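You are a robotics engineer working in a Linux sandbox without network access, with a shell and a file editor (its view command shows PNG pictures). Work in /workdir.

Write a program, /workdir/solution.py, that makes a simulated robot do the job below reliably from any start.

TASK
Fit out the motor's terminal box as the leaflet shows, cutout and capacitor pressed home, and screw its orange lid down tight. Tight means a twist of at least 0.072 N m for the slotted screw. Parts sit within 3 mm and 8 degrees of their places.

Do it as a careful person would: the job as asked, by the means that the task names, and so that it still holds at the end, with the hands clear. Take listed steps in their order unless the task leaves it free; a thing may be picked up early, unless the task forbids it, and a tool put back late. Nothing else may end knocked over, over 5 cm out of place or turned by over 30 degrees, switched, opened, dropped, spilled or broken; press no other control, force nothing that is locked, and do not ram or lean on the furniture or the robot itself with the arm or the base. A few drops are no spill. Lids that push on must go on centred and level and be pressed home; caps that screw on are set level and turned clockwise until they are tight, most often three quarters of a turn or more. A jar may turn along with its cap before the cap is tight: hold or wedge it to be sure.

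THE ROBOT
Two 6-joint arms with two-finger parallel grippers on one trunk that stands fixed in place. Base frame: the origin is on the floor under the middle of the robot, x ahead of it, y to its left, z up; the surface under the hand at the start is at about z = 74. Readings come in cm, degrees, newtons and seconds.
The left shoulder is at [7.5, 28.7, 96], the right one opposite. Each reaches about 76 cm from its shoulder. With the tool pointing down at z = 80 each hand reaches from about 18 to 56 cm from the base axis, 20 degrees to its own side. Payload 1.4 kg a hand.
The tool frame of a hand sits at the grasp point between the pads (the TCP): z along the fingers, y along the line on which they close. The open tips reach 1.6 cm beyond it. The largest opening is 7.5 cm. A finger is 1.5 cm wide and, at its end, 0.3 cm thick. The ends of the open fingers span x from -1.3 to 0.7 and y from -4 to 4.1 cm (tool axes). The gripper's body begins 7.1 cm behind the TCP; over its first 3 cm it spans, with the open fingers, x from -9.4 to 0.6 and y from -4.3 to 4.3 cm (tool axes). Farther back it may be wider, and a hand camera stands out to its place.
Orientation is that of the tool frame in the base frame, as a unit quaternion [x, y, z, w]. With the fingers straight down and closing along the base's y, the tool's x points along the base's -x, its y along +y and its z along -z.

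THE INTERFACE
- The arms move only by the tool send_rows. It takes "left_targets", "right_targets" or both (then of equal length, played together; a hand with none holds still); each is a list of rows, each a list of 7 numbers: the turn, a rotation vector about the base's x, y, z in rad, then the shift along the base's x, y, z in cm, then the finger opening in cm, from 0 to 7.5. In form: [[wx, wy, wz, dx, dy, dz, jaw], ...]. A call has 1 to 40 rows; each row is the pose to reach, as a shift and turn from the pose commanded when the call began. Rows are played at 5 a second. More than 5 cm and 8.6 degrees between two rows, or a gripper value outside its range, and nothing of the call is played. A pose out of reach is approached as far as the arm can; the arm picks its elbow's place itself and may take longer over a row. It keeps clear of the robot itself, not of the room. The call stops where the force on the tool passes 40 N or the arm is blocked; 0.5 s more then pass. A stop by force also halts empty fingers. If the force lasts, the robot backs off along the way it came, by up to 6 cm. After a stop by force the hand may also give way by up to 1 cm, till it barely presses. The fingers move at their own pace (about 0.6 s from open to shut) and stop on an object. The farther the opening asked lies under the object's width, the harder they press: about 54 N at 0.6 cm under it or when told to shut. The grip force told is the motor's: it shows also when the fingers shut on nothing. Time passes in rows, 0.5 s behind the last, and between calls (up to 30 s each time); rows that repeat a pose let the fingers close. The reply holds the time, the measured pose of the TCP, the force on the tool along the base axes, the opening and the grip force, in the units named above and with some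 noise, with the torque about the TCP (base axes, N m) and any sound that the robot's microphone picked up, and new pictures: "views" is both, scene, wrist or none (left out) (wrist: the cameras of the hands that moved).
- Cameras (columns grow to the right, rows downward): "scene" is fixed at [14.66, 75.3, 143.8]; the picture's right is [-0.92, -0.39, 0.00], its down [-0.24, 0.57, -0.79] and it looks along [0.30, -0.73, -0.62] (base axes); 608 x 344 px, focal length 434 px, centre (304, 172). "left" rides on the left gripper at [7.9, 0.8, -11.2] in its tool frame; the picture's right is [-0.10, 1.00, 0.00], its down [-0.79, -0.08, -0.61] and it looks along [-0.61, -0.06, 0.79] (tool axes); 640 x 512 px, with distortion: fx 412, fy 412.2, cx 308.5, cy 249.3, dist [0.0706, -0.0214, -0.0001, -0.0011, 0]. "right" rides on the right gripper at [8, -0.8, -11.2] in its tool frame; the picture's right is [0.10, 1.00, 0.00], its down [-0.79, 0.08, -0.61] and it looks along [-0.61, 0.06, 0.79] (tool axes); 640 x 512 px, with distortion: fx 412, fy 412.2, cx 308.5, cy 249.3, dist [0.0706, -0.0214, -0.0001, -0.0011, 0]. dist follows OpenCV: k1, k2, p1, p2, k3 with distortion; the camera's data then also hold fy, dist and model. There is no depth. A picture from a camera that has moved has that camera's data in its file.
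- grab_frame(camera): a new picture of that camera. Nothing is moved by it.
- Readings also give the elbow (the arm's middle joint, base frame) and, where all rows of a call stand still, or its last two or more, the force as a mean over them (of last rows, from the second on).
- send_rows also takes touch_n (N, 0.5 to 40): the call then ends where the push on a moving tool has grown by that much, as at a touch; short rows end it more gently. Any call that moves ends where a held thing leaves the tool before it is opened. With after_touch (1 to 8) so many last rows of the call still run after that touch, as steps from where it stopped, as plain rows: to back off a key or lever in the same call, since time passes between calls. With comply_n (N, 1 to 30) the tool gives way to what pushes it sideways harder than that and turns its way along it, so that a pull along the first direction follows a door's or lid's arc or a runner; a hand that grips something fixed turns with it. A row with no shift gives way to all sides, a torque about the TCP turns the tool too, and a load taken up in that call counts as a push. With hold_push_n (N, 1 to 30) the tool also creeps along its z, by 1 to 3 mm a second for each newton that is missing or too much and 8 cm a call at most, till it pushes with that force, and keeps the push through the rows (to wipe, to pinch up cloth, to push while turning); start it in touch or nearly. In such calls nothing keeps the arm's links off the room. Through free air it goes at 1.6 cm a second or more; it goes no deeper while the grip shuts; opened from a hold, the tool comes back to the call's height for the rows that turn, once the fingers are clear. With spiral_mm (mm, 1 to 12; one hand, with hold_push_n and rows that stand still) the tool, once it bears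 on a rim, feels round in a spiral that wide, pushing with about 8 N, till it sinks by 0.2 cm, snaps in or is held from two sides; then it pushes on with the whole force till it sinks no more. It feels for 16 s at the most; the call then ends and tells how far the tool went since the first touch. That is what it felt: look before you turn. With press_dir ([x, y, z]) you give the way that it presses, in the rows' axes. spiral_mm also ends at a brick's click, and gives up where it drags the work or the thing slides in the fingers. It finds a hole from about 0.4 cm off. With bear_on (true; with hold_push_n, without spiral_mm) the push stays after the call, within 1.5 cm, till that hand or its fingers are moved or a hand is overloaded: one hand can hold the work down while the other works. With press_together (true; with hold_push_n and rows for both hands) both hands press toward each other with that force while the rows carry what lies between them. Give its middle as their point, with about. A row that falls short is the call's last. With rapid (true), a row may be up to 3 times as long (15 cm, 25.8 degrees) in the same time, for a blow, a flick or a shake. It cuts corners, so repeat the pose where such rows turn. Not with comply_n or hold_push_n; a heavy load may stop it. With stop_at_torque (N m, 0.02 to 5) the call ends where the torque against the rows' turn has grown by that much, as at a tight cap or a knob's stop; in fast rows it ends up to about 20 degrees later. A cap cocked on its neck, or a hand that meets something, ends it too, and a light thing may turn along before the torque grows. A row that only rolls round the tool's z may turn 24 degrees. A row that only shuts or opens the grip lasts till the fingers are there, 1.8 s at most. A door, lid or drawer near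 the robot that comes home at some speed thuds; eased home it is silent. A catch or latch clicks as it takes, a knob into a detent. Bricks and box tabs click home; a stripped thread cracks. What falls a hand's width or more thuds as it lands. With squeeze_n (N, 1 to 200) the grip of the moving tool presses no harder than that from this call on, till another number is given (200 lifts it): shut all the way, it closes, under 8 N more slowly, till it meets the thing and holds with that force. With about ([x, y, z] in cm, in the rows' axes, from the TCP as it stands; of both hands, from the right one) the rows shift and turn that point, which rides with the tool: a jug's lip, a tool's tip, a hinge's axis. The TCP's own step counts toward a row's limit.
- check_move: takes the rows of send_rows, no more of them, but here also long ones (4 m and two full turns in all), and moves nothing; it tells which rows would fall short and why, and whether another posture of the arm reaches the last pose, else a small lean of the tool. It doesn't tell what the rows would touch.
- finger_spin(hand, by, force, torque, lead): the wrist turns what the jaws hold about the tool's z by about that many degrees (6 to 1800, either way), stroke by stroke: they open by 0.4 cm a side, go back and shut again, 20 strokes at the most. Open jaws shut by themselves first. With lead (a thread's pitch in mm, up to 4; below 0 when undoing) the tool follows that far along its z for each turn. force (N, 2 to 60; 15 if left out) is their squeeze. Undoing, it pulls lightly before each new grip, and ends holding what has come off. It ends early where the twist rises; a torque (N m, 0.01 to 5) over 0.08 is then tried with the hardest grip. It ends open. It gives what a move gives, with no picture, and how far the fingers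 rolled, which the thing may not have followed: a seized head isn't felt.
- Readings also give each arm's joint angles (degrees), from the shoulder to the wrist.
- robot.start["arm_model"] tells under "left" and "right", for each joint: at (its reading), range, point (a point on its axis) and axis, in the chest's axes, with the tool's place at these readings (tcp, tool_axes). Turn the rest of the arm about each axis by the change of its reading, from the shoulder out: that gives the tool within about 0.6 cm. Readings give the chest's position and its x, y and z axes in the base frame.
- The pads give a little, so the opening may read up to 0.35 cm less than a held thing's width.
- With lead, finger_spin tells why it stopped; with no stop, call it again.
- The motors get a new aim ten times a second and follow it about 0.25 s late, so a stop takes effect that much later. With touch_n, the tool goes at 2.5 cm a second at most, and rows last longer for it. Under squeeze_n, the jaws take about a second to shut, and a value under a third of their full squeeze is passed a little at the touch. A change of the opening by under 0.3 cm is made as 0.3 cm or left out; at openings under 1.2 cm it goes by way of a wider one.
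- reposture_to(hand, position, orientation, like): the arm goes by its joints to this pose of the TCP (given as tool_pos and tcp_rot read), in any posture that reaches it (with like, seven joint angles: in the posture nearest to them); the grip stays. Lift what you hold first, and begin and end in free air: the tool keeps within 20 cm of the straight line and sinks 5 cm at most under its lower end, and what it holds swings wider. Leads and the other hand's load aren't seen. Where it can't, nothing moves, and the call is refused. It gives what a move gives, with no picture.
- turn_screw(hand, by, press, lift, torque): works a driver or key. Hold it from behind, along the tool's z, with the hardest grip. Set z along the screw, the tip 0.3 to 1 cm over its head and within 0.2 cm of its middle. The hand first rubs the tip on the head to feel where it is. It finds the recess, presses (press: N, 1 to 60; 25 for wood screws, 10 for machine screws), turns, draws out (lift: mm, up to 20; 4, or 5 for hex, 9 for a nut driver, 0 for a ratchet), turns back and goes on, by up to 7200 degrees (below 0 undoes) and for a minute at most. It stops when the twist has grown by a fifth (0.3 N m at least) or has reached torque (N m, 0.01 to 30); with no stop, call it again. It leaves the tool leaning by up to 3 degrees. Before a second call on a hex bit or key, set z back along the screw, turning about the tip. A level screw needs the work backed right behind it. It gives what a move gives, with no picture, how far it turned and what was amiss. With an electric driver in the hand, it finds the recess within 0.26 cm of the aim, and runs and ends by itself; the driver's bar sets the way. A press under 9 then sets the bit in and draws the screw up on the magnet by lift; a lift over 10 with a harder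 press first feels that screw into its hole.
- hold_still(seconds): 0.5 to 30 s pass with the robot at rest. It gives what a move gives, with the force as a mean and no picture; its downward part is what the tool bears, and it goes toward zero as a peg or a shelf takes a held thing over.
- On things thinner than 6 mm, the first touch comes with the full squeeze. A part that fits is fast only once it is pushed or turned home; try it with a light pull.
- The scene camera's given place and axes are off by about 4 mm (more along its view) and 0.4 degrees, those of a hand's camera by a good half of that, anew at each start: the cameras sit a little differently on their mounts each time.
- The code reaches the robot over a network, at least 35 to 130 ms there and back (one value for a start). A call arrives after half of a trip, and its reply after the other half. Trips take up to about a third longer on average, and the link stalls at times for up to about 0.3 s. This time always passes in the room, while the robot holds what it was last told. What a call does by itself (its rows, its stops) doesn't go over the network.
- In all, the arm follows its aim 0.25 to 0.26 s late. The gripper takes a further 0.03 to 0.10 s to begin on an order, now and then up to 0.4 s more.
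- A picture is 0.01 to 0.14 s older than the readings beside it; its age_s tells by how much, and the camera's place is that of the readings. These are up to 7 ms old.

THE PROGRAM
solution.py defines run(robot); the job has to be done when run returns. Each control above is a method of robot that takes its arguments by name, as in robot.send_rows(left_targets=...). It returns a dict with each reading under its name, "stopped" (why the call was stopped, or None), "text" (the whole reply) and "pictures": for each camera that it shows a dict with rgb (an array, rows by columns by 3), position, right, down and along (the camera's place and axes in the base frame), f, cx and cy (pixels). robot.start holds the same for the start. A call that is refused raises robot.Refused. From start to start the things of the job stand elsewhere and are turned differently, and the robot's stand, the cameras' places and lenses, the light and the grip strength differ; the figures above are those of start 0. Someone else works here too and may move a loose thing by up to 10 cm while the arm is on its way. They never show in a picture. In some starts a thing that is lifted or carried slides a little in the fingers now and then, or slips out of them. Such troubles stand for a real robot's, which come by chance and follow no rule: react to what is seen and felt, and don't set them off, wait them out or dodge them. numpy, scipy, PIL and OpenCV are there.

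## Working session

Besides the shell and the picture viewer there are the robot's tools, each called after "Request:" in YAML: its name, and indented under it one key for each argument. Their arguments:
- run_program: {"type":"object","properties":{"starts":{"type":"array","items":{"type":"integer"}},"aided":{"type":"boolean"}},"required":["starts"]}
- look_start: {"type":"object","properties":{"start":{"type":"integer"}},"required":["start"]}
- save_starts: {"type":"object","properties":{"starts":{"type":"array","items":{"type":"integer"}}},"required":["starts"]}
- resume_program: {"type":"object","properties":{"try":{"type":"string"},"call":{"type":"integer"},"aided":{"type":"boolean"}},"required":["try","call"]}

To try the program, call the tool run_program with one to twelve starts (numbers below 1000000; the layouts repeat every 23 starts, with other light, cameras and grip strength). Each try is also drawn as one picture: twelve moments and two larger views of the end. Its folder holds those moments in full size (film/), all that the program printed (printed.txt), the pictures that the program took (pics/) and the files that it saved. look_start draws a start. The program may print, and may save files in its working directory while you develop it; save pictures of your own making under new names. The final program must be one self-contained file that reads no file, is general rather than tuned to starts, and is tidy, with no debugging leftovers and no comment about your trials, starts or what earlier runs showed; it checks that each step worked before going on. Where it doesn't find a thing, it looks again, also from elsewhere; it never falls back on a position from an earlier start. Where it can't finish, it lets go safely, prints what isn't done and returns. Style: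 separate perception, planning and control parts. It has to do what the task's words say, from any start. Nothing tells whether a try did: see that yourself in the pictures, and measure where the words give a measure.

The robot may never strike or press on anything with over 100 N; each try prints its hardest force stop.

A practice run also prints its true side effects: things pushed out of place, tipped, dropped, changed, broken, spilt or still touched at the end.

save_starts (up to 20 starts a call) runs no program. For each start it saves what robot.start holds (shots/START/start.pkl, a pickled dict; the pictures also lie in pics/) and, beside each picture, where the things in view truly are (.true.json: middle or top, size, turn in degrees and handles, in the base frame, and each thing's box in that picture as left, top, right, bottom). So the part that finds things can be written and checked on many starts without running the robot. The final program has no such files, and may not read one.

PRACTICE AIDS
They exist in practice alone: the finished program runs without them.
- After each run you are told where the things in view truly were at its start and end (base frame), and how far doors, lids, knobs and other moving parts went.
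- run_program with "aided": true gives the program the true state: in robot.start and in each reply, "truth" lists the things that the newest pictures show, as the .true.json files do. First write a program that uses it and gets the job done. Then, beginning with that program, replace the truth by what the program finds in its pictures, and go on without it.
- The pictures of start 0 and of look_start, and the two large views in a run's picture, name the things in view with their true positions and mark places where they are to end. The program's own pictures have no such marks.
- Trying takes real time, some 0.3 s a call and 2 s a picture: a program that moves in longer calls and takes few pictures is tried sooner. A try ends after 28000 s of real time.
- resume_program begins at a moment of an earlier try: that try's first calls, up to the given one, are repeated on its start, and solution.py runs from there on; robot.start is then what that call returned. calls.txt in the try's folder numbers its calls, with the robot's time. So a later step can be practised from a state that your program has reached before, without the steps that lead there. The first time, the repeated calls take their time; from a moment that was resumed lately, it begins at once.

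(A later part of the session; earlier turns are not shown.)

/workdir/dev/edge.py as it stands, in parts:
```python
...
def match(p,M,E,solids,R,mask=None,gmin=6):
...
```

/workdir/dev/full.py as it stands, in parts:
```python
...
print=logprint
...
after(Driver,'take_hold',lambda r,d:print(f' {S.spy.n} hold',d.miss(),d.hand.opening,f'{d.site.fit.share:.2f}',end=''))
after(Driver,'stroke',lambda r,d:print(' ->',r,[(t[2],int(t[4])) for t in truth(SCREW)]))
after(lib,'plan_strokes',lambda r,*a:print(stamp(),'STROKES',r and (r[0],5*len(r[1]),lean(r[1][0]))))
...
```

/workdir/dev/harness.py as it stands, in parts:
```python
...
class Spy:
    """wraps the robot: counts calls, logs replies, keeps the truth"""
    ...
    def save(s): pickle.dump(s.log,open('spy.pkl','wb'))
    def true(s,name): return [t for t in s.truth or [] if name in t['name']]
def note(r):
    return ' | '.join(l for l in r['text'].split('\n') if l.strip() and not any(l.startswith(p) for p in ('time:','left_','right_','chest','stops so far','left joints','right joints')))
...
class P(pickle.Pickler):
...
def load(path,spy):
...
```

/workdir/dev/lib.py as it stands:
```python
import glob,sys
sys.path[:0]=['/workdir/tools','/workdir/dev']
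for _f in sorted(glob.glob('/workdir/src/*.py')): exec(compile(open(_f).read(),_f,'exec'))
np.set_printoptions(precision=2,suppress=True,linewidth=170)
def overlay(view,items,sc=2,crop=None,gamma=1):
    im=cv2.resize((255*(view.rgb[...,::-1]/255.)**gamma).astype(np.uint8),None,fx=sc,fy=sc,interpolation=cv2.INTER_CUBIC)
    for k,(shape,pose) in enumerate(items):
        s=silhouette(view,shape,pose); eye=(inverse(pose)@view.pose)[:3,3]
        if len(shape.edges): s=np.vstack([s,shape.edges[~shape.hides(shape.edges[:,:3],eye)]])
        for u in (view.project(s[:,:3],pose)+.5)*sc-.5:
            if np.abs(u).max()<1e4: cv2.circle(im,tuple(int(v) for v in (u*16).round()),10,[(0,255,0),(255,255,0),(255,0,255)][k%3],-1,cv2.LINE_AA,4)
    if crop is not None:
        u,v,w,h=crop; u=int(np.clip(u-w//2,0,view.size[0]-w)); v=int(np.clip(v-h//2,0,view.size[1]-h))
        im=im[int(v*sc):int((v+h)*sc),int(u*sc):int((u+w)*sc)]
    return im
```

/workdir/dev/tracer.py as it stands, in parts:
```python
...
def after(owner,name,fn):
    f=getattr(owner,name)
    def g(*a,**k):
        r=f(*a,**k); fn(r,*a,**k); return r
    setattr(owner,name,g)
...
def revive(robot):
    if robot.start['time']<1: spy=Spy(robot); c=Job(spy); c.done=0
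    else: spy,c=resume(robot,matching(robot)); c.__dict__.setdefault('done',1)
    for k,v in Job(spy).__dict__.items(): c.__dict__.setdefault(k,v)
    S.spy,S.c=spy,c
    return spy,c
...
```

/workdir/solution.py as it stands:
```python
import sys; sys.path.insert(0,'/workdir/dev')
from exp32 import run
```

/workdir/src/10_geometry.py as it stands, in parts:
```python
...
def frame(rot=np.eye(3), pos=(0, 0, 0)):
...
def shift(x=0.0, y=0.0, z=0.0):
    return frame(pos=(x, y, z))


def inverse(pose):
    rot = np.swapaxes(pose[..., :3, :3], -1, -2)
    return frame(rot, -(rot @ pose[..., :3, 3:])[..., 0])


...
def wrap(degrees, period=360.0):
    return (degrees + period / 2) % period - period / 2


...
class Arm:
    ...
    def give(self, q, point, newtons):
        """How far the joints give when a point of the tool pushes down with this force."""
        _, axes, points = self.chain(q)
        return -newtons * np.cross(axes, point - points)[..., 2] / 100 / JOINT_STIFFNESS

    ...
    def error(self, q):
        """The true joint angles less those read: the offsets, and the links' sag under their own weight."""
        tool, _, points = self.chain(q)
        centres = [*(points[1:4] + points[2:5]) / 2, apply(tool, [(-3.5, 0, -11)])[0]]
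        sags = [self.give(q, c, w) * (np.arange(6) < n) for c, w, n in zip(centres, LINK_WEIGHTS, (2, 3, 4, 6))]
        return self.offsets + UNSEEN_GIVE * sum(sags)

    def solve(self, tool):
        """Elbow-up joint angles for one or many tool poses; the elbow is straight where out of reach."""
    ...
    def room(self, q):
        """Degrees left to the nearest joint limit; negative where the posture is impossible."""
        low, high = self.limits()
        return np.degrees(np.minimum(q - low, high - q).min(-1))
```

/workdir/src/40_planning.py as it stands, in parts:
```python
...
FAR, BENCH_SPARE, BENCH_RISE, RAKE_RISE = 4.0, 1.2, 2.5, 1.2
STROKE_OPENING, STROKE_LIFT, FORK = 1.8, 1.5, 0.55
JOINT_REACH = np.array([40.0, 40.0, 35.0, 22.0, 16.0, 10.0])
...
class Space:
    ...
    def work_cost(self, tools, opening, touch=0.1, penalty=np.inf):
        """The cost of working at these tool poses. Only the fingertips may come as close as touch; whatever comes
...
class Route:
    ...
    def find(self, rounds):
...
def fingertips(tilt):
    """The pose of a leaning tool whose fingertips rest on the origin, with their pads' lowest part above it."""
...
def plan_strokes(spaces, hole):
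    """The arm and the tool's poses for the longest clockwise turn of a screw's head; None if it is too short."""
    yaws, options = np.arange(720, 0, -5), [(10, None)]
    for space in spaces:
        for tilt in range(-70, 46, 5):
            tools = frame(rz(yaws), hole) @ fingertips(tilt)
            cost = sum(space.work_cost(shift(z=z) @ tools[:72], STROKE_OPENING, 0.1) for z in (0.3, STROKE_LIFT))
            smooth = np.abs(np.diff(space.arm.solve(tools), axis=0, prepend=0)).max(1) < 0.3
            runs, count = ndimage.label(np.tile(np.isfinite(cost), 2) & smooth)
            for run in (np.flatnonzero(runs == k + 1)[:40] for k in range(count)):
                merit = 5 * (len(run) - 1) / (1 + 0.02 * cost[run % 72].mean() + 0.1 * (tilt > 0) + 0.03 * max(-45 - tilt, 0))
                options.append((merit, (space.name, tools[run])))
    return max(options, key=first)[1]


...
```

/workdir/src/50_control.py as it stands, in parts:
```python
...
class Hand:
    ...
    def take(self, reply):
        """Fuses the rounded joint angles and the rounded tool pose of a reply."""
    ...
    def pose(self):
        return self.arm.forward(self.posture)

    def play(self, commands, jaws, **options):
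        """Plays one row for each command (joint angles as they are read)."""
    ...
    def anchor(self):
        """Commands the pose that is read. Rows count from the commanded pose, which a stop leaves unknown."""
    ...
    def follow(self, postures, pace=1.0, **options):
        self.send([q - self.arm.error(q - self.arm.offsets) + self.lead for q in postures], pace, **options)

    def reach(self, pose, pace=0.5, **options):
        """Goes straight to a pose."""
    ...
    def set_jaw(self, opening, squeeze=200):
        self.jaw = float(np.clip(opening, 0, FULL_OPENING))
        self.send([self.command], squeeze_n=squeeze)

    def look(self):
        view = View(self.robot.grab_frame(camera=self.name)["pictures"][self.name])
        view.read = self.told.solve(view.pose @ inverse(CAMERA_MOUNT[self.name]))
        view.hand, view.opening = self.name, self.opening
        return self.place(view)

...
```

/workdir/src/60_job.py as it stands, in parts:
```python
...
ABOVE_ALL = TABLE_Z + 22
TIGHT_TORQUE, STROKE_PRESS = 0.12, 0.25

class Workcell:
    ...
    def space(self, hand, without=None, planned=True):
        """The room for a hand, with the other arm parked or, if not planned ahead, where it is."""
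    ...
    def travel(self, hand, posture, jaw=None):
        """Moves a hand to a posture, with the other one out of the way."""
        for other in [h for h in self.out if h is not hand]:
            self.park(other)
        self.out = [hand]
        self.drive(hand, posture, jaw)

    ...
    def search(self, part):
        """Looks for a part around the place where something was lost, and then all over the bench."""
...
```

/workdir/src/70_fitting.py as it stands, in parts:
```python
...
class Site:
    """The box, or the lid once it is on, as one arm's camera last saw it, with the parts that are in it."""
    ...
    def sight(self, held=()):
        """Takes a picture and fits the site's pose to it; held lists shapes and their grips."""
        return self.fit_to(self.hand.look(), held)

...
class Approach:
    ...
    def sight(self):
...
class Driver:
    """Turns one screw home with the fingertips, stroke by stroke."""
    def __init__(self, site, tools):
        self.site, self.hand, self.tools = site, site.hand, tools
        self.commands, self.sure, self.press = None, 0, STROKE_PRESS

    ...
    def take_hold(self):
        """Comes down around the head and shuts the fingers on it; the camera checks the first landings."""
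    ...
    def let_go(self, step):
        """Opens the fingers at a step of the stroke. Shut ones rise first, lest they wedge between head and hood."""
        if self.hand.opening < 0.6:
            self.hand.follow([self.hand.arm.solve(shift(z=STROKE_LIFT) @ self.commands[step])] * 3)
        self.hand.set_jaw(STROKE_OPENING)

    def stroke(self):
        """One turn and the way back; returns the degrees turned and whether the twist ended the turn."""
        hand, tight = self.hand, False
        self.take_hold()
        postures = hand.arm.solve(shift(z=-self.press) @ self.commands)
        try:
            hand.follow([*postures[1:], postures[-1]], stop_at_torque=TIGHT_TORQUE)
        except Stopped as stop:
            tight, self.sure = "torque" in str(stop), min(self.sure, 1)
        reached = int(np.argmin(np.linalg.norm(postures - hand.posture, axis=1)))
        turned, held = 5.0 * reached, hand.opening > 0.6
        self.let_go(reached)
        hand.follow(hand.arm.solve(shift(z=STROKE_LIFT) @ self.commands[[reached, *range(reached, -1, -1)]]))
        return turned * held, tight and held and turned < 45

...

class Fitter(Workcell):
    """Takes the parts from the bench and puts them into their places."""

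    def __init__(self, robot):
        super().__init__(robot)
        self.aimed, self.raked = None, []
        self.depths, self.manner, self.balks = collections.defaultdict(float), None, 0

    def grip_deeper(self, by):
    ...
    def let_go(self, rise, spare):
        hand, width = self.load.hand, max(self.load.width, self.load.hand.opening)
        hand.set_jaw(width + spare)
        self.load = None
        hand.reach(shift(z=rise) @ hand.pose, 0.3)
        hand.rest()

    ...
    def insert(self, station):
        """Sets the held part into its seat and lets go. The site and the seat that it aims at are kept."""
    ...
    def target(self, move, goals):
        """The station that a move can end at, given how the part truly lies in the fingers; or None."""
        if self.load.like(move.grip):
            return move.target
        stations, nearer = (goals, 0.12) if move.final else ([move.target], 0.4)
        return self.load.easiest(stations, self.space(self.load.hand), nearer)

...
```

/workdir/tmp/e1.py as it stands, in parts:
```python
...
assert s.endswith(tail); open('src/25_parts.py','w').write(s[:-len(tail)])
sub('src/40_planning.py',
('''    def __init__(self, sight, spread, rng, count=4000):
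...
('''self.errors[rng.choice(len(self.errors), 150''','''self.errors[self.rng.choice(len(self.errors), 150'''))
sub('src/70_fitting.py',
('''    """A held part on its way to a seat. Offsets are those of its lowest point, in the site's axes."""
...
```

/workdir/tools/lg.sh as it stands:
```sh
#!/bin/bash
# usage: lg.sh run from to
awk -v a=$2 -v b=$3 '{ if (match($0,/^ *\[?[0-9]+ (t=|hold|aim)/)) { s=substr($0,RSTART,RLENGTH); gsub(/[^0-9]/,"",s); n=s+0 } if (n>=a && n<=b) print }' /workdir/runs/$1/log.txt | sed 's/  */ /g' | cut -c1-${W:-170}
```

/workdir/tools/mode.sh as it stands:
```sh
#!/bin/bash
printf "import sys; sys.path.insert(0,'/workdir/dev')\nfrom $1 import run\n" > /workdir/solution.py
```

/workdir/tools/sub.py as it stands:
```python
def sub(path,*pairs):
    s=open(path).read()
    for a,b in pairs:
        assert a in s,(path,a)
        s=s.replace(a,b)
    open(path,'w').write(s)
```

```bash
cd /workdir && cat > dev/exp33.py <<'EOF'
from full import *
class Rig:
    def __init__(r,c,spy,k,hi,lo,zero):
        r.c,r.spy,r.zero=c,spy,zero; r.hand=hand=c.hands['left']; H=c.holes[k]
        c.placed=[e for e in c.placed if not (e[0] is SCREW and np.allclose(e[1][:2,3],H[:2,3]))]
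        r.hole=(c.box@H)[:3,3]; r.yaws=np.arange(hi,lo-.1,-2.); tools=frame(rz(r.yaws),r.hole)@fingertips(0)
        c.travel(hand,hand.arm.solve(shift(z=STROKE_LIFT+1)@tools[1]),STROKE_OPENING)
        site=Site(c,hand); site.sight(); d=Driver(site,inverse(c.box)@tools); d.commands=site.pose@d.tools; d.take_hold(); d.let_go(0); r.C=d.commands.copy()
    def D(r):
        r.hand.look(); s=sorted(r.spy.true('slotted'),key=lambda s:np.linalg.norm(np.array(s['centre'])-r.hole)); return int(wrap(r.zero-s[0]['yaw']))
    def grip(r,way):
        hand=r.hand; K=r.C[::way]; hand.follow(hand.arm.solve(shift(z=STROKE_LIFT)@np.array([hand.pose,K[len(K)//2]]))); hand.dip(K[0],STROKE_LIFT,-0.15); hand.set_jaw(0)
        return hand.arm.solve(shift(z=-0.15)@K)
    def go(r,way,lim=None,n=99):
        hand=r.hand; P=r.grip(way)[:n]; why=''
        try: hand.play([q-hand.arm.error(q-hand.arm.offsets) for q in P[1:]],[0]*(len(P)-1),**({'stop_at_torque':lim} if lim else {}))
        except Stopped as s: why='/'+str(s)[15:17].strip()+('T' if 'torque' in str(s) else 'L')
        hand.set_jaw(STROKE_OPENING); r.last=r.D(); say(f'{"+" if way>0 else "-"}{lim or ""}{why}:{r.last}',end=' ')
def run(robot):
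    Spy.cap=1e9
    try:
        spy,c=revive(robot); hand=c.hands['left']
        r=Rig(c,spy,0,275,215,210); say('D',r.D())
        for _ in range(4):
            r.go(-1,None,20)
            if r.last<28: break
        say()
        for rep in range(4):
            for lim in (0.05,0.07,0.09,0.11): r.go(1,lim)
            for _ in range(4): r.go(1)
            say()
        for lim in (0.05,0.07,0.09,0.11): r.go(-1,lim)
        say()
        r.grip(1); hand.set_jaw(STROKE_OPENING)
        for tq in (0.072,0.1,0.2):
            rep=spy.finger_spin(hand='left',by=30,force=60,torque=tq,lead=0.8); hand.take(rep); say(tq,note(rep)[:300]); hand.anchor(); hand.jaw=hand.opening; say(r.D())
        hand.set_jaw(STROKE_OPENING); hand.reach(shift(z=3)@hand.pose)
        H=c.holes[1]; hole=(c.box@H)[:3,3]; c.placed=[e for e in c.placed if not (e[0] is SCREW and np.allclose(e[1][:2,3],H[:2,3]))]
        plan=plan_strokes([c.space(hand)],hole); c.travel(hand,hand.arm.solve(shift(z=STROKE_LIFT+1)@plan[1][0]),STROKE_OPENING)
        d=Driver(Site(c,hand),inverse(c.box)@plan[1]); d.site.sight(); d.commands=d.site.pose@d.tools
        for _ in range(16):
            t,tight=d.stroke()
            if t<5*len(plan[1])-30: break
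        hand.reach(shift(z=1.5)@hand.pose)
        r=Rig(c,spy,1,110,86,-57-90); say('screw 1 D',r.D())
        for _ in range(16): r.go(1)
        say()
        for _ in range(12):
            r.go(-1)
            if r.last<-20: break
        say()
        for lim in (0.03,0.05,0.07,0.09,0.11): r.go(1,lim); r.go(1,lim)
    except Exception: say(traceback.format_exc(limit=-3))
    spy.save()
EOF
python - <<'EOF'
import sys; sys.path.insert(0,'/workdir/dev')
from harness import *
c=load('/workdir/runs/087_start187/s10.ck',None); print([h[:3,3] for h in c.holes])
EOF
tools/mode.sh exp33
```

```text
[array([-4.3 , -5.53,  0.4 ]), array([-4.3 ,  5.47,  0.4 ]), array([ 4.3 , -5.53,  0.4 ]), array([4.3 , 5.47, 0.4 ])]
```

Request:
resume_program:
  try: "087_start187"
  call: 1084
  aided: true

```text
start 187: the program ran to its end; ended at 3301 s after 574 calls; force stops 0; side effects: none; picture: runs/090_start187/film.png
truly, at the start (base frame, cm): terminal block middle [40.5, 16.2, 74.7], turned -112.0 degrees; cable grommet middle [49.7, 41.5, 74.9], turned -68.0 degrees; hooded box lid middle [52.1, -11.5, 75.7], turned 173.0 degrees; thermal cutout middle [30.6, 29.9, 74.9], turned -138.0 degrees; run capacitor middle [65.7, 15.1, 75.5], turned -35.0 degrees; slotted screw middle [35.8, 28.9, 74.3], turned 150.0 degrees; slotted screw middle [29.6, 8.4, 74.3], turned -176.0 degrees; slotted screw middle [39.5, 30.7, 74.4], turned -102.0 degrees; slotted screw middle [39.5, 22.1, 74.3], turned 130.0 degrees; yellow wound pole middle [40.1, -32.0, 76.8], turned 0.0 degrees; blue wound pole middle [40.1, -25.0, 76.8], turned 0.0 degrees; yellow wound pole middle [47.1, -32.0, 76.8], turned 0.0 degrees; blue wound pole middle [47.1, -25.0, 76.8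], turned 0.0 degrees; red wound pole middle [40.1, -39.0, 76.8], turned 0.0 degrees; red wound pole middle [47.1, -39.0, 76.8], turned 0.0 degrees; cross screwdriver middle [57.7, -25.5, 84.8], turned -107.0 degrees
truly, at the end (base frame, cm): hooded box lid middle [50.5, 19.9, 89.9], turned 90.0 degrees; slotted screw middle [46.2, 25.5, 88.5], turned -156.0 degrees; slotted screw middle [54.8, 25.5, 89.0], turned 122.0 degrees; open pump motor middle [50.5, 19.1, 81.3], turned -90.0 degrees; flat screwdriver middle [60.0, 43.2, 85.3], turned -86.0 degrees; leaflet middle [81.6, 20.3, 87.3], turned -90.0 degrees; red wound pole middle [47.1, -39.0, 76.8], turned 0.0 degrees; slot wedge middle [39.5, -70.0, 77.1], turned 0.0 degrees; blue wound pole middle [40.1, -25.0, 76.8], turned 0.0 degrees; slot wedge middle [44.5, -70.0, 77.1], turned 0.0 degrees
D 43
-:40 -:31 -:13 
+0.05/3T:13 +0.07/3T:13 +0.09/4T:13 +0.11/9T:13 +:15 +:16 +:17 +:18 
+0.05/4T:18 +0.07/6T:18 +0.09/7T:18 +0.11/12T:19 +:20 +:21 +:22 +:23 
+0.05/2T:23 +0.07/3T:23 +0.09/9T:23 +0.11/14T:24 +:25 +:26 +:27 +:28 
+0.05/3T:28 +0.07/3T:28 +0.09/12T:28 +0.11/18T:29 +:30 +:30 +:31 +:32 
-0.05/3T:32 -0.07/2T:32 -0.09/8T:31 -0.11/23T:28 
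0.072 fingers rolled: 0.0 | strokes: 2 | stopped: the twist at the wrist rose to the torque asked for
28
0.1 fingers rolled: 13.0 | strokes: 2
29
0.2 fingers rolled: 3.0 | strokes: 3 | stopped: the arm has no room for the strokes
29
screw 1 D 5
+:9 +:10 +:11 +:11 +:12 +:12 +:13 +:13 +:14 +:14 +:14 +:15 +:15 +:16 +:16 +:17 
-:4 -:-1 -:-24 
+0.03/9T:-9 +0.03/3T:-7 +0.05/4T:-3 +0.05/2T:-3 +0.07/3T:-3 +0.07/3T:-1 +0.09/6T:5 +0.09/6T:5 +0.11/12T:9 +0.11/10T:9
```

```bash
cd /workdir && cat > tmp/e2.py <<'EOF'
import sys; sys.path.insert(0,'tools')
from sub import sub
s=open('src/70_fitting.py').read()
a=s.index('    def stroke(self):'); b=s.index('class Fitter(Workcell):')
s=s[:a]+'''    def stroke(self, torque):
        """One turn and the way back. Where the twist grows by this torque, the turn goes on a little, so that the
        screw gets all that the pads can give. Returns the degrees turned till then, whether the twist grew, and
        whether the head stayed between the fingers."""
        hand, resisted = self.hand, False
        self.take_hold()
        postures = hand.arm.solve(shift(z=-self.press) @ self.commands)

        def reached():
            return int(np.argmin(np.linalg.norm(postures - hand.posture, axis=1)))

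        try:
            hand.follow([*postures[1:], postures[-1]], stop_at_torque=torque)
        except Stopped as stop:
            resisted, self.sure = "torque" in str(stop), min(self.sure, 1)
        free = reached()
        if resisted and hand.opening > 0.6:
            with contextlib.suppress(Stopped):
                hand.follow(postures[free : free + self.overrun + 1])
            self.overrun = max(self.overrun - (hand.opening < 0.6), 2)
        step, held = reached(), hand.opening > 0.6
        self.let_go(step)
        hand.follow(hand.arm.solve(shift(z=STROKE_LIFT) @ self.commands[[step, *range(step, -1, -1)]]))
        return STROKE_STEP * free * held, resisted and held, held

    def tighten(self, degrees):
        """Strokes till the twist has stopped three of them in a row; False if these degrees don't lead to that. As
        long as the screw should run freely, it takes more twist to stop a stroke, lest the arm's friction do it."""
        self.site.sight()
        self.commands, total, stops, seated = self.site.pose @ self.tools, 0, 0, False
        while total < degrees and stops < 3:
            turned, resisted, held = self.stroke(TIGHT_TORQUE if seated else 1.6 * TIGHT_TORQUE)
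            total += max(turned, 30)
            stops = stops + 1 if resisted and turned < 45 else 0 if held else min(stops, 1)
            seated = resisted or not held or total > SCREW_TURN
        return stops == 3


'''+s[b:]
open('src/70_fitting.py','w').write(s)
sub('src/70_fitting.py',('self.commands, self.sure, self.press = None, 0, STROKE_PRESS','self.commands, self.sure, self.press, self.overrun = None, 0, STROKE_PRESS, 5'))
sub('src/60_job.py',('TIGHT_TORQUE, STROKE_PRESS = 0.12, 0.25','TIGHT_TORQUE, STROKE_PRESS = 0.075, 0.25'))
sub('src/40_planning.py',('STROKE_OPENING, STROKE_LIFT, FORK = 1.8, 1.5, 0.55','STROKE_OPENING, STROKE_LIFT, STROKE_STEP, FORK = 1.8, 1.5, 5, 0.55'),
 ('yaws, options = np.arange(720, 0, -5), [(10, None)]','yaws, options = np.arange(720, 0, -STROKE_STEP), [(10, None)]'),
 ('merit = 5 * (len(run) - 1) /','merit = STROKE_STEP * (len(run) - 1) /'))
sub('dev/full.py',("after(Driver,'stroke',lambda r,d:print(","after(Driver,'stroke',lambda r,d,tq:print(tq,"))
EOF
python tmp/e2.py; cat > dev/short.py <<'EOF'
from full import *
def few(self, degrees):
    self.site.sight(); self.commands = self.site.pose @ self.tools
    for _ in range(3): self.stroke(TIGHT_TORQUE)
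    return True
Driver.tighten=few
_hh=lib.head_height
lib.head_height=lambda *a:(_hh(*a),0.0)[1]
Spy.cap=2900
EOF
W=170 tools/lg.sh 087_start189 270 420 | cut -c1-170 | head -70
```

```text
[273 t=490] PLAN lid [ 44.68 -56.95] rest 0 score 0.97 right final lean -10 cost 4.6 true ([45.7, -57.1, 75.7], 0, 133.0)
 again None
[277 t=497] TROUBLE the lid is no longer where it was
Trying again: the lid is no longer where it was.
[282 t=504] PLAN lid [ 45.2 -57.39] rest 0 score 0.97 right final lean -10 cost 4.6 true ([45.7, -57.1, 75.7], 0, 133.0)
 again [-0.18 -0.09 -0.22 0.19]
picked lid right w5.72 lean -10/-10 cost 4.6 [ 0.03 -0. 2.37] [ 0.21 -0.02 2.45] 5.66
 grip change [ 1. -0. -0.] [ 0.18 -0.02 0.08] goal
[295 t=523] TROUBLE the box cannot be seen past the lid
Trying again: the box cannot be seen past the lid.
[306 t=542] put down [ 38.58 -52.75]
[313 t=554] PLAN lid [ 38.56 -52.57] rest 0 score 1.00 right final lean -10 cost 4.6 true ([39.1, -52.2, 75.7], 0, 91.0)
 again [-0.28 0.08 -0.29 0.21]
picked lid right w5.72 lean -10/-10 cost 4.6 [ 0.03 -0. 2.37] [0.14 0.01 2.32] 5.62
 grip change [ 0. -1. -0.] [ 0.11 0.01 -0.05] goal
 lid off [-5.41 -0.36 3.1 ]
 lid off [-5.41 -0.36 3.1 ]
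 330 aim [-0.13 -0. 0.07] off [-5.41 -0.36 3.1 ] site 0.94 part 0.83 [0.14 2.34] (-5.3, -0.3, 4.2, 1, 0.0)
 lid off [-4.06 -0.28 2.98]
 lid off [-4.06 -0.28 2.98]
 333 aim [-0.13 -0. 0.07] off [-4.06 -0.28 2.98] site 0.98 part 0.84 [0.14 2.33] (-3.8, -0.1, 3.9, 1, 0.0)
 lid off [-0.04 0.11 0.62]
 lid off [ 0.06 -0.06 0.67]
 lid off [-0.12 -0.12 0.31]
 lid off [0.25 0.04 0.67]
 lid off [-0.14 0.06 0.63]
 lid off [-0.04 0.08 0.62]
 lid off [ 0.1 -0.08 0.65]
 lid off [-0.14 -0.09 0.33]
 lid off [0.18 0.04 0.65]
 lid off [-0.12 0.08 0.62]
 lid off [-0.2 -0.11 0.31]
 on [ 0.29 0.34 -0.17 0.21 0.17 3.22]
 lid off [-5.5 -0.1 2.8]
 lid off [-5.5 -0.1 2.8]
 360 aim [-0.13 -0. 0.07] off [-5.5 -0.1 2.8] site 0.95 part 0.87 [0.14 2.33] (-5.3, 0.0, 3.8, 1, 0.0)
 lid off [-4.08 -0.36 3.01]
 lid off [-4.08 -0.36 3.01]
 363 aim [-0.13 -0. 0.07] off [-4.08 -0.36 3.01] site 0.98 part 0.83 [0.14 2.33] (-3.7, -0.1, 3.8, 1, 0.0)
 lid off [ 0.03 -0.09 0.79]
 lid off [ 0.08 -0.01 0.76]
 lid off [-0.18 0.1 0.69]
 lid off [ 0.15 -0.1 0.8 ]
 lid off [-0.21 0.15 0.67]
 lid off [-0.16 0.02 0.7 ]
 lid off [-0.01 0. 0.78]
 lid off [-0.19 0. 0.68]
 lid off [-0.21 -0.24 0.41]
 lid off [-0.11 0.05 0.7 ]
 lid off [0.26 0.06 0.78]
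 on [-0.19 1.02 -0.25 -0.23 -0. 3.67]
 lid off [-5.6 -0.04 2.82]
 lid off [-5.6 -0.04 2.82]
 388 aim [-0.13 -0. 0.07] off [-5.6 -0.04 2.82] site 0.96 part 0.87 [0.14 2.33] (-5.2, 0.2, 3.7, 1, 0.0)
 lid off [-3.98 -0.37 2.86]
 lid off [-3.98 -0.37 2.86]
 391 aim [-0.13 -0. 0.07] off [-3.98 -0.37 2.86] site 0.98 part 0.87 [0.14 2.33] (-3.6, 0.0, 3.7, 1, 0.0)
 lid off [-0.01 -0.1 0.84]
 lid off [0.1 0.05 0.81]
 lid off [-0.26 0.08 0.74]
 lid off [-0. -0.18 0.83]
 lid off [-0.08 -0.02 0.84]
 lid off [ 0.14 -0. 0.82]
 lid off [-0.1 0. 0.86]
 lid off [-0.27 0.13 0.71]
 lid off [-0.08 0.04 0.81]
 lid off [-0.23 0.06 0.73]
 lid off [-0.02 -0.02 0.81]
 on [0.27 0.77 0.13 0.12 0.07 3.6 ]
[413 t=762] TROUBLE the lid does not go onto the box
```

```bash
cd /workdir && cat > tools/lidstats.py <<'EOF'
import re,sys,glob,numpy as np
for run in sys.argv[1:]:
  for p in sorted(glob.glob(f'/workdir/runs/{run}_*/log.txt')):
    t=open(p).read(); seg=t[t.find('===== put the lid'):t.find('===== set screw 1')]
    out=[]; cur=[]; bias=[]
    for l in seg.split('\n'):
        m=re.match(r'  lid off \[(.*?)\]',l)
        if m:
            v=np.array(m[1].split(),float)
            if abs(v[0])<2: cur.append(v)
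        m=re.search(r'off \[(.*?)\] site.*?\] \((\S+), (\S+), (\S+),',l)
        if m: bias.append(np.array(m[1].split(),float)-np.array([m[2],m[3],m[4]],float)+(0,0,1.3))
        if l.startswith('  on '): out.append('b'+','.join(f'{x:+.1f}' for x in np.mean(bias,0))+' z '+' '.join(f'{v[2]:.2f}'.replace('0.','.') for v in cur) if bias else ''); cur=[]; bias=[]
    print(p.split('/')[-2][-3:],' | '.join(out[:3]), 'sides',seg.count('lid_on_box'), 'unseen',seg.count('cannot be seen')//2)
EOF
python tools/lidstats.py 085 086 087 | cut -c1-230
```

```text
161 b+0.0,-0.1,-0.1 z .00 sides 1 unseen 0
162 b+0.0,-0.2,+0.1 z .46 .42 .49 .09 sides 4 unseen 0
163 b-0.1,-0.0,-0.1 z .03 | b-0.1,+0.1,-0.0 z .02 sides 2 unseen 0
164 b+0.1,-0.1,-0.1 z .02 sides 1 unseen 0
165  sides 0 unseen 0
166 b+0.1,+0.0,+0.1 z .19 sides 1 unseen 0
167 b+0.1,+0.0,-0.0 z .15 -.02 sides 1 unseen 0
168 b-0.1,+0.1,-0.0 z .21 .25 | b-0.1,+0.0,-0.1 z -.00 sides 1 unseen 0
169 b-0.0,-0.0,-0.1 z .13 sides 3 unseen 0
170 b+0.0,+0.2,-0.1 z -.08 -.09 sides 4 unseen 0
171 b+0.1,-0.0,-0.0 z .27 -.01 sides 1 unseen 0
172 b+0.0,+0.1,+0.1 z .07 sides 1 unseen 0
173 b+0.1,+0.1,+0.0 z .15 .02 sides 1 unseen 0
174 b-0.2,-0.1,-0.1 z .19 sides 1 unseen 0
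175 b-0.1,-0.1,+0.1 z .13 sides 1 unseen 0
176 b-0.0,-0.2,+0.1 z .32 .22 .23 .37 .08 sides 1 unseen 0
177 b+0.1,-0.1,+0.2 z .20 .52 .16 sides 1 unseen 0
178 b+0.1,+0.2,-0.1 z .02 sides 1 unseen 0
179 b-0.0,-0.0,-0.0 z -.04 sides 1 unseen 0
180  sides 0 unseen 0
181 b-0.2,+0.0,-0.1 z .20 sides 1 unseen 0
182 b+0.0,+0.1,+0.0 z -.05 sides 1 unseen 0
183 b-0.2,+0.1,+0.0 z .10 .11 sides 1 unseen 0
184 b+0.0,-0.1,-0.1 z .33 .05 sides 1 unseen 0
185 b-0.0,-0.1,+0.1 z .10 sides 1 unseen 0
186 b-0.1,+0.0,-0.0 z .05 sides 2 unseen 0
187 b-0.2,-0.1,-0.1 z .29 -.10 sides 1 unseen 0
188 b+0.0,-0.0,-0.1 z -.01 .04 .02 sides 1 unseen 1
189 b-0.2,-0.1,+0.3 z .62 .67 .31 .67 .63 .62 .65 .33 .65 .62 .31 | b-0.3,-0.2,+0.4 z .79 .76 .69 .80 .67 .70 .78 .68 .41 .70 .78 | b-0.4,-0.3,+0.4 z .84 .81 .74 .83 .84 .82 .86 .71 .81 .73 .81 sides 1 unseen 1
190 b+0.0,+0.1,+0.0 z -.03 sides 2 unseen 0
191 b-0.1,+0.0,+0.1 z .06 .07 sides 1 unseen 0
192  sides 0 unseen 0
193 b+0.1,+0.2,-0.2 z .23 .25 .21 -.14 sides 1 unseen 0
194 b+0.1,+0.1,-0.1 z -.09 .26 .28 -.06 sides 1 unseen 0
195 b-0.1,-0.1,+0.1 z .05 sides 1 unseen 0
196 b-0.1,+0.0,+0.0 z -.03 -.05 sides 1 unseen 0
```

```bash
cd /workdir && grep -n "def work_cost" -A22 src/40_planning.py; W=170 tools/lg.sh 087_start188 280 345 | cut -c1-170 | head -20; cat > dev/t54.py <<'EOF'
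from harness import *
for run in ('087_start189','087_start188'):
    c=load(f'/workdir/runs/{run}/s4.ck',None); th=[t for t in c.loose if t.part is LID][0]
    goals=c.goals(LID,LID.seats); mv=c.plan(th,goals); h=c.hands[mv.hand]; sp=c.space(h)
    for dx in (0,0.2):
        grip=shift(x=dx,z=.08)@mv.grip; seat=inverse(c.box)@mv.target.pose
        print(run,mv.hand,mv.final)
        for y in (-2,0,2):
            tools=np.array([c.box@shift(x,y,3)@seat@inverse(grip) for x in (-5.5,-4,-3,0,3,4,5.5)])
            print(y,sum(sp.work_cost(shift(z=z)@tools,5.72) for z in (0,1)).round(1),h.arm.room(h.arm.solve(shift(z=1)@tools)).round())
EOF
cd dev; python t54.py
```

```text
139:    def work_cost(self, tools, opening, touch=0.1, penalty=np.inf):
140-        """The cost of working at these tool poses. Only the fingertips may come as close as touch; whatever comes
141-        too close adds the penalty."""
142-        postures = self.arm.solve(tools)
143-        cost = self.strain(postures)
144-        for miss in self.misses:
145-            cost += 1.2 * (np.linalg.norm((tools - miss)[:, :3, 3], axis=1) < 3.5) * (angle_between(tools, miss) < 15)
146-        open_ = np.flatnonzero(np.isfinite(cost))
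147-        if len(open_):
148-            balls = hand_balls(self.name, opening)
149-            need = np.r_[np.interp(balls[:, 2], (-7, -2, 0.5), (0.6, 0.3, touch)), np.ones(len(ARM_RADII) - 1)]
150-            spare = (self.gaps(postures[open_], balls) - need) / (need + 0.3 - touch)
151-            least = spare.min(1)
152-            cost[open_] += 1.5 * np.maximum(1 - least, 0) ** 2 + np.where(least > 0, 0, penalty)
153-        return cost
154-
155-    def in_view(self, tools, point):
156-        """Whether the hand's camera has a free line of sight to a point from these tool poses."""
157-        cameras = (tools @ CAMERA_MOUNT[self.name])[:, None, :3, 3]
158-        way = cameras + np.linspace(0.2, 0.9, 8)[:, None] * (point - cameras)
159-        return self.distance(way.reshape(-1, 3), 1).reshape(len(tools), -1).min(1) > 0.3
160-
161-
[281 t=476] seated [-0.69 -0.25 -1.05 -0.08 0.02 0.06] [(0.0, -6.3, -1.0, 0, 0.0)]
CHECKPOINT s4 call 281 t=475.5
[281 t=476] ===== put the lid on
[285 t=484] PLAN lid [ 53.26 -30.83] rest 0 score 1.01 right final lean 30 cost 10.4 true ([53.6, -30.8, 75.7], 0, -82.0)
 again [-0. 0.07 0.04 -0.24]
picked lid right w5.72 lean 30/30 cost 10.4 [ 0.35 -0. 3.4 ] [0.36 0. 3.43] 5.65
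 grip change [-0. -0. -1.] [0.02 0. 0.04] goal
 [297 t=499.0] stopped in row 12 (right hand): the held thing left the tool; the commanded pose is now the measured one
[298 t=500] TROUBLE stopped in row 12 (right hand): the held thing left the tool; the commanded pose is now the measured one
Trying again: stopped in row 12 (right hand): the held thing left the tool; the commanded pose is now the measured one.
[303 t=507] stock [('lid', [56.0, -24.0])]
[305 t=509] PLAN lid [ 55.8 -24.66] rest 0 score 0.95 right final lean 20 cost 11.5 true ([56.0, -24.6, 75.7], 0, -93.0)
 again [ 0.11 -0.08 -0.12 -0.38]
picked lid right w5.72 lean 20/20 cost 11.5 [ 0.76 -0. 3.3 ] [ 0.53 -0. 3.31] 5.65
 grip change [-0. -0. -0.] [-0.23 -0. 0.02] goal
[319 t=531] TROUBLE the box cannot be seen past the lid
Trying again: the box cannot be seen past the lid.
[331 t=551] put down [34.32 8.27]
[335 t=555] PLAN lid [34.3 8.29] rest 0 score 1.00 left final lean -25 cost 7.8 true ([34.6, 7.7, 75.7], 0, 149.0)
 again [-0.21 -0.53 -0.7 -0.16]
087_start189 right True
-2 [0.  0.  0.  0.  1.4 inf inf] [17. 15. 14. 10.  5.  2. -4.]
0 [0.  0.  0.  0.3 inf inf inf] [ 15.  13.  12.   8.   0.  -5. -10.]
2 [0.  0.  0.1 2.5 inf inf inf] [ 13.  11.   9.   3. -10. -10. -10.]
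087_start189 right True
-2 [0.  0.  0.  0.  1.7 inf inf] [17. 15. 14. 10.  4.  2. -5.]
0 [0.  0.  0.  0.5 inf inf inf] [ 15.  13.  12.   7.  -1.  -6. -10.]
2 [0.  0.  0.1 inf inf inf inf] [ 12.  10.   9.   3. -10. -10. -10.]
087_start188 right True
-2 [0.  0.  0.  0.6 inf inf inf] [ 29.  26.  24.  15. -10. -10. -10.]
0 [ 0.  0.  0.  3. inf inf inf] [ 29.  26.  24.  10. -10. -10. -10.]
2 [ 0.  0.  0. inf inf inf inf] [ 29.  25.  23.  -3. -10. -10. -10.]
087_start188 right True
-2 [0.  0.  0.  0.7 inf inf inf] [ 29.  26.  24.  15. -10. -10. -10.]
0 [0.  0.  0.  4.1 inf inf inf] [ 29.  26.  23.   8. -10. -10. -10.]
2 [ 0.  0.  0. inf inf inf inf] [ 29.  25.  22. -10. -10. -10. -10.]
```

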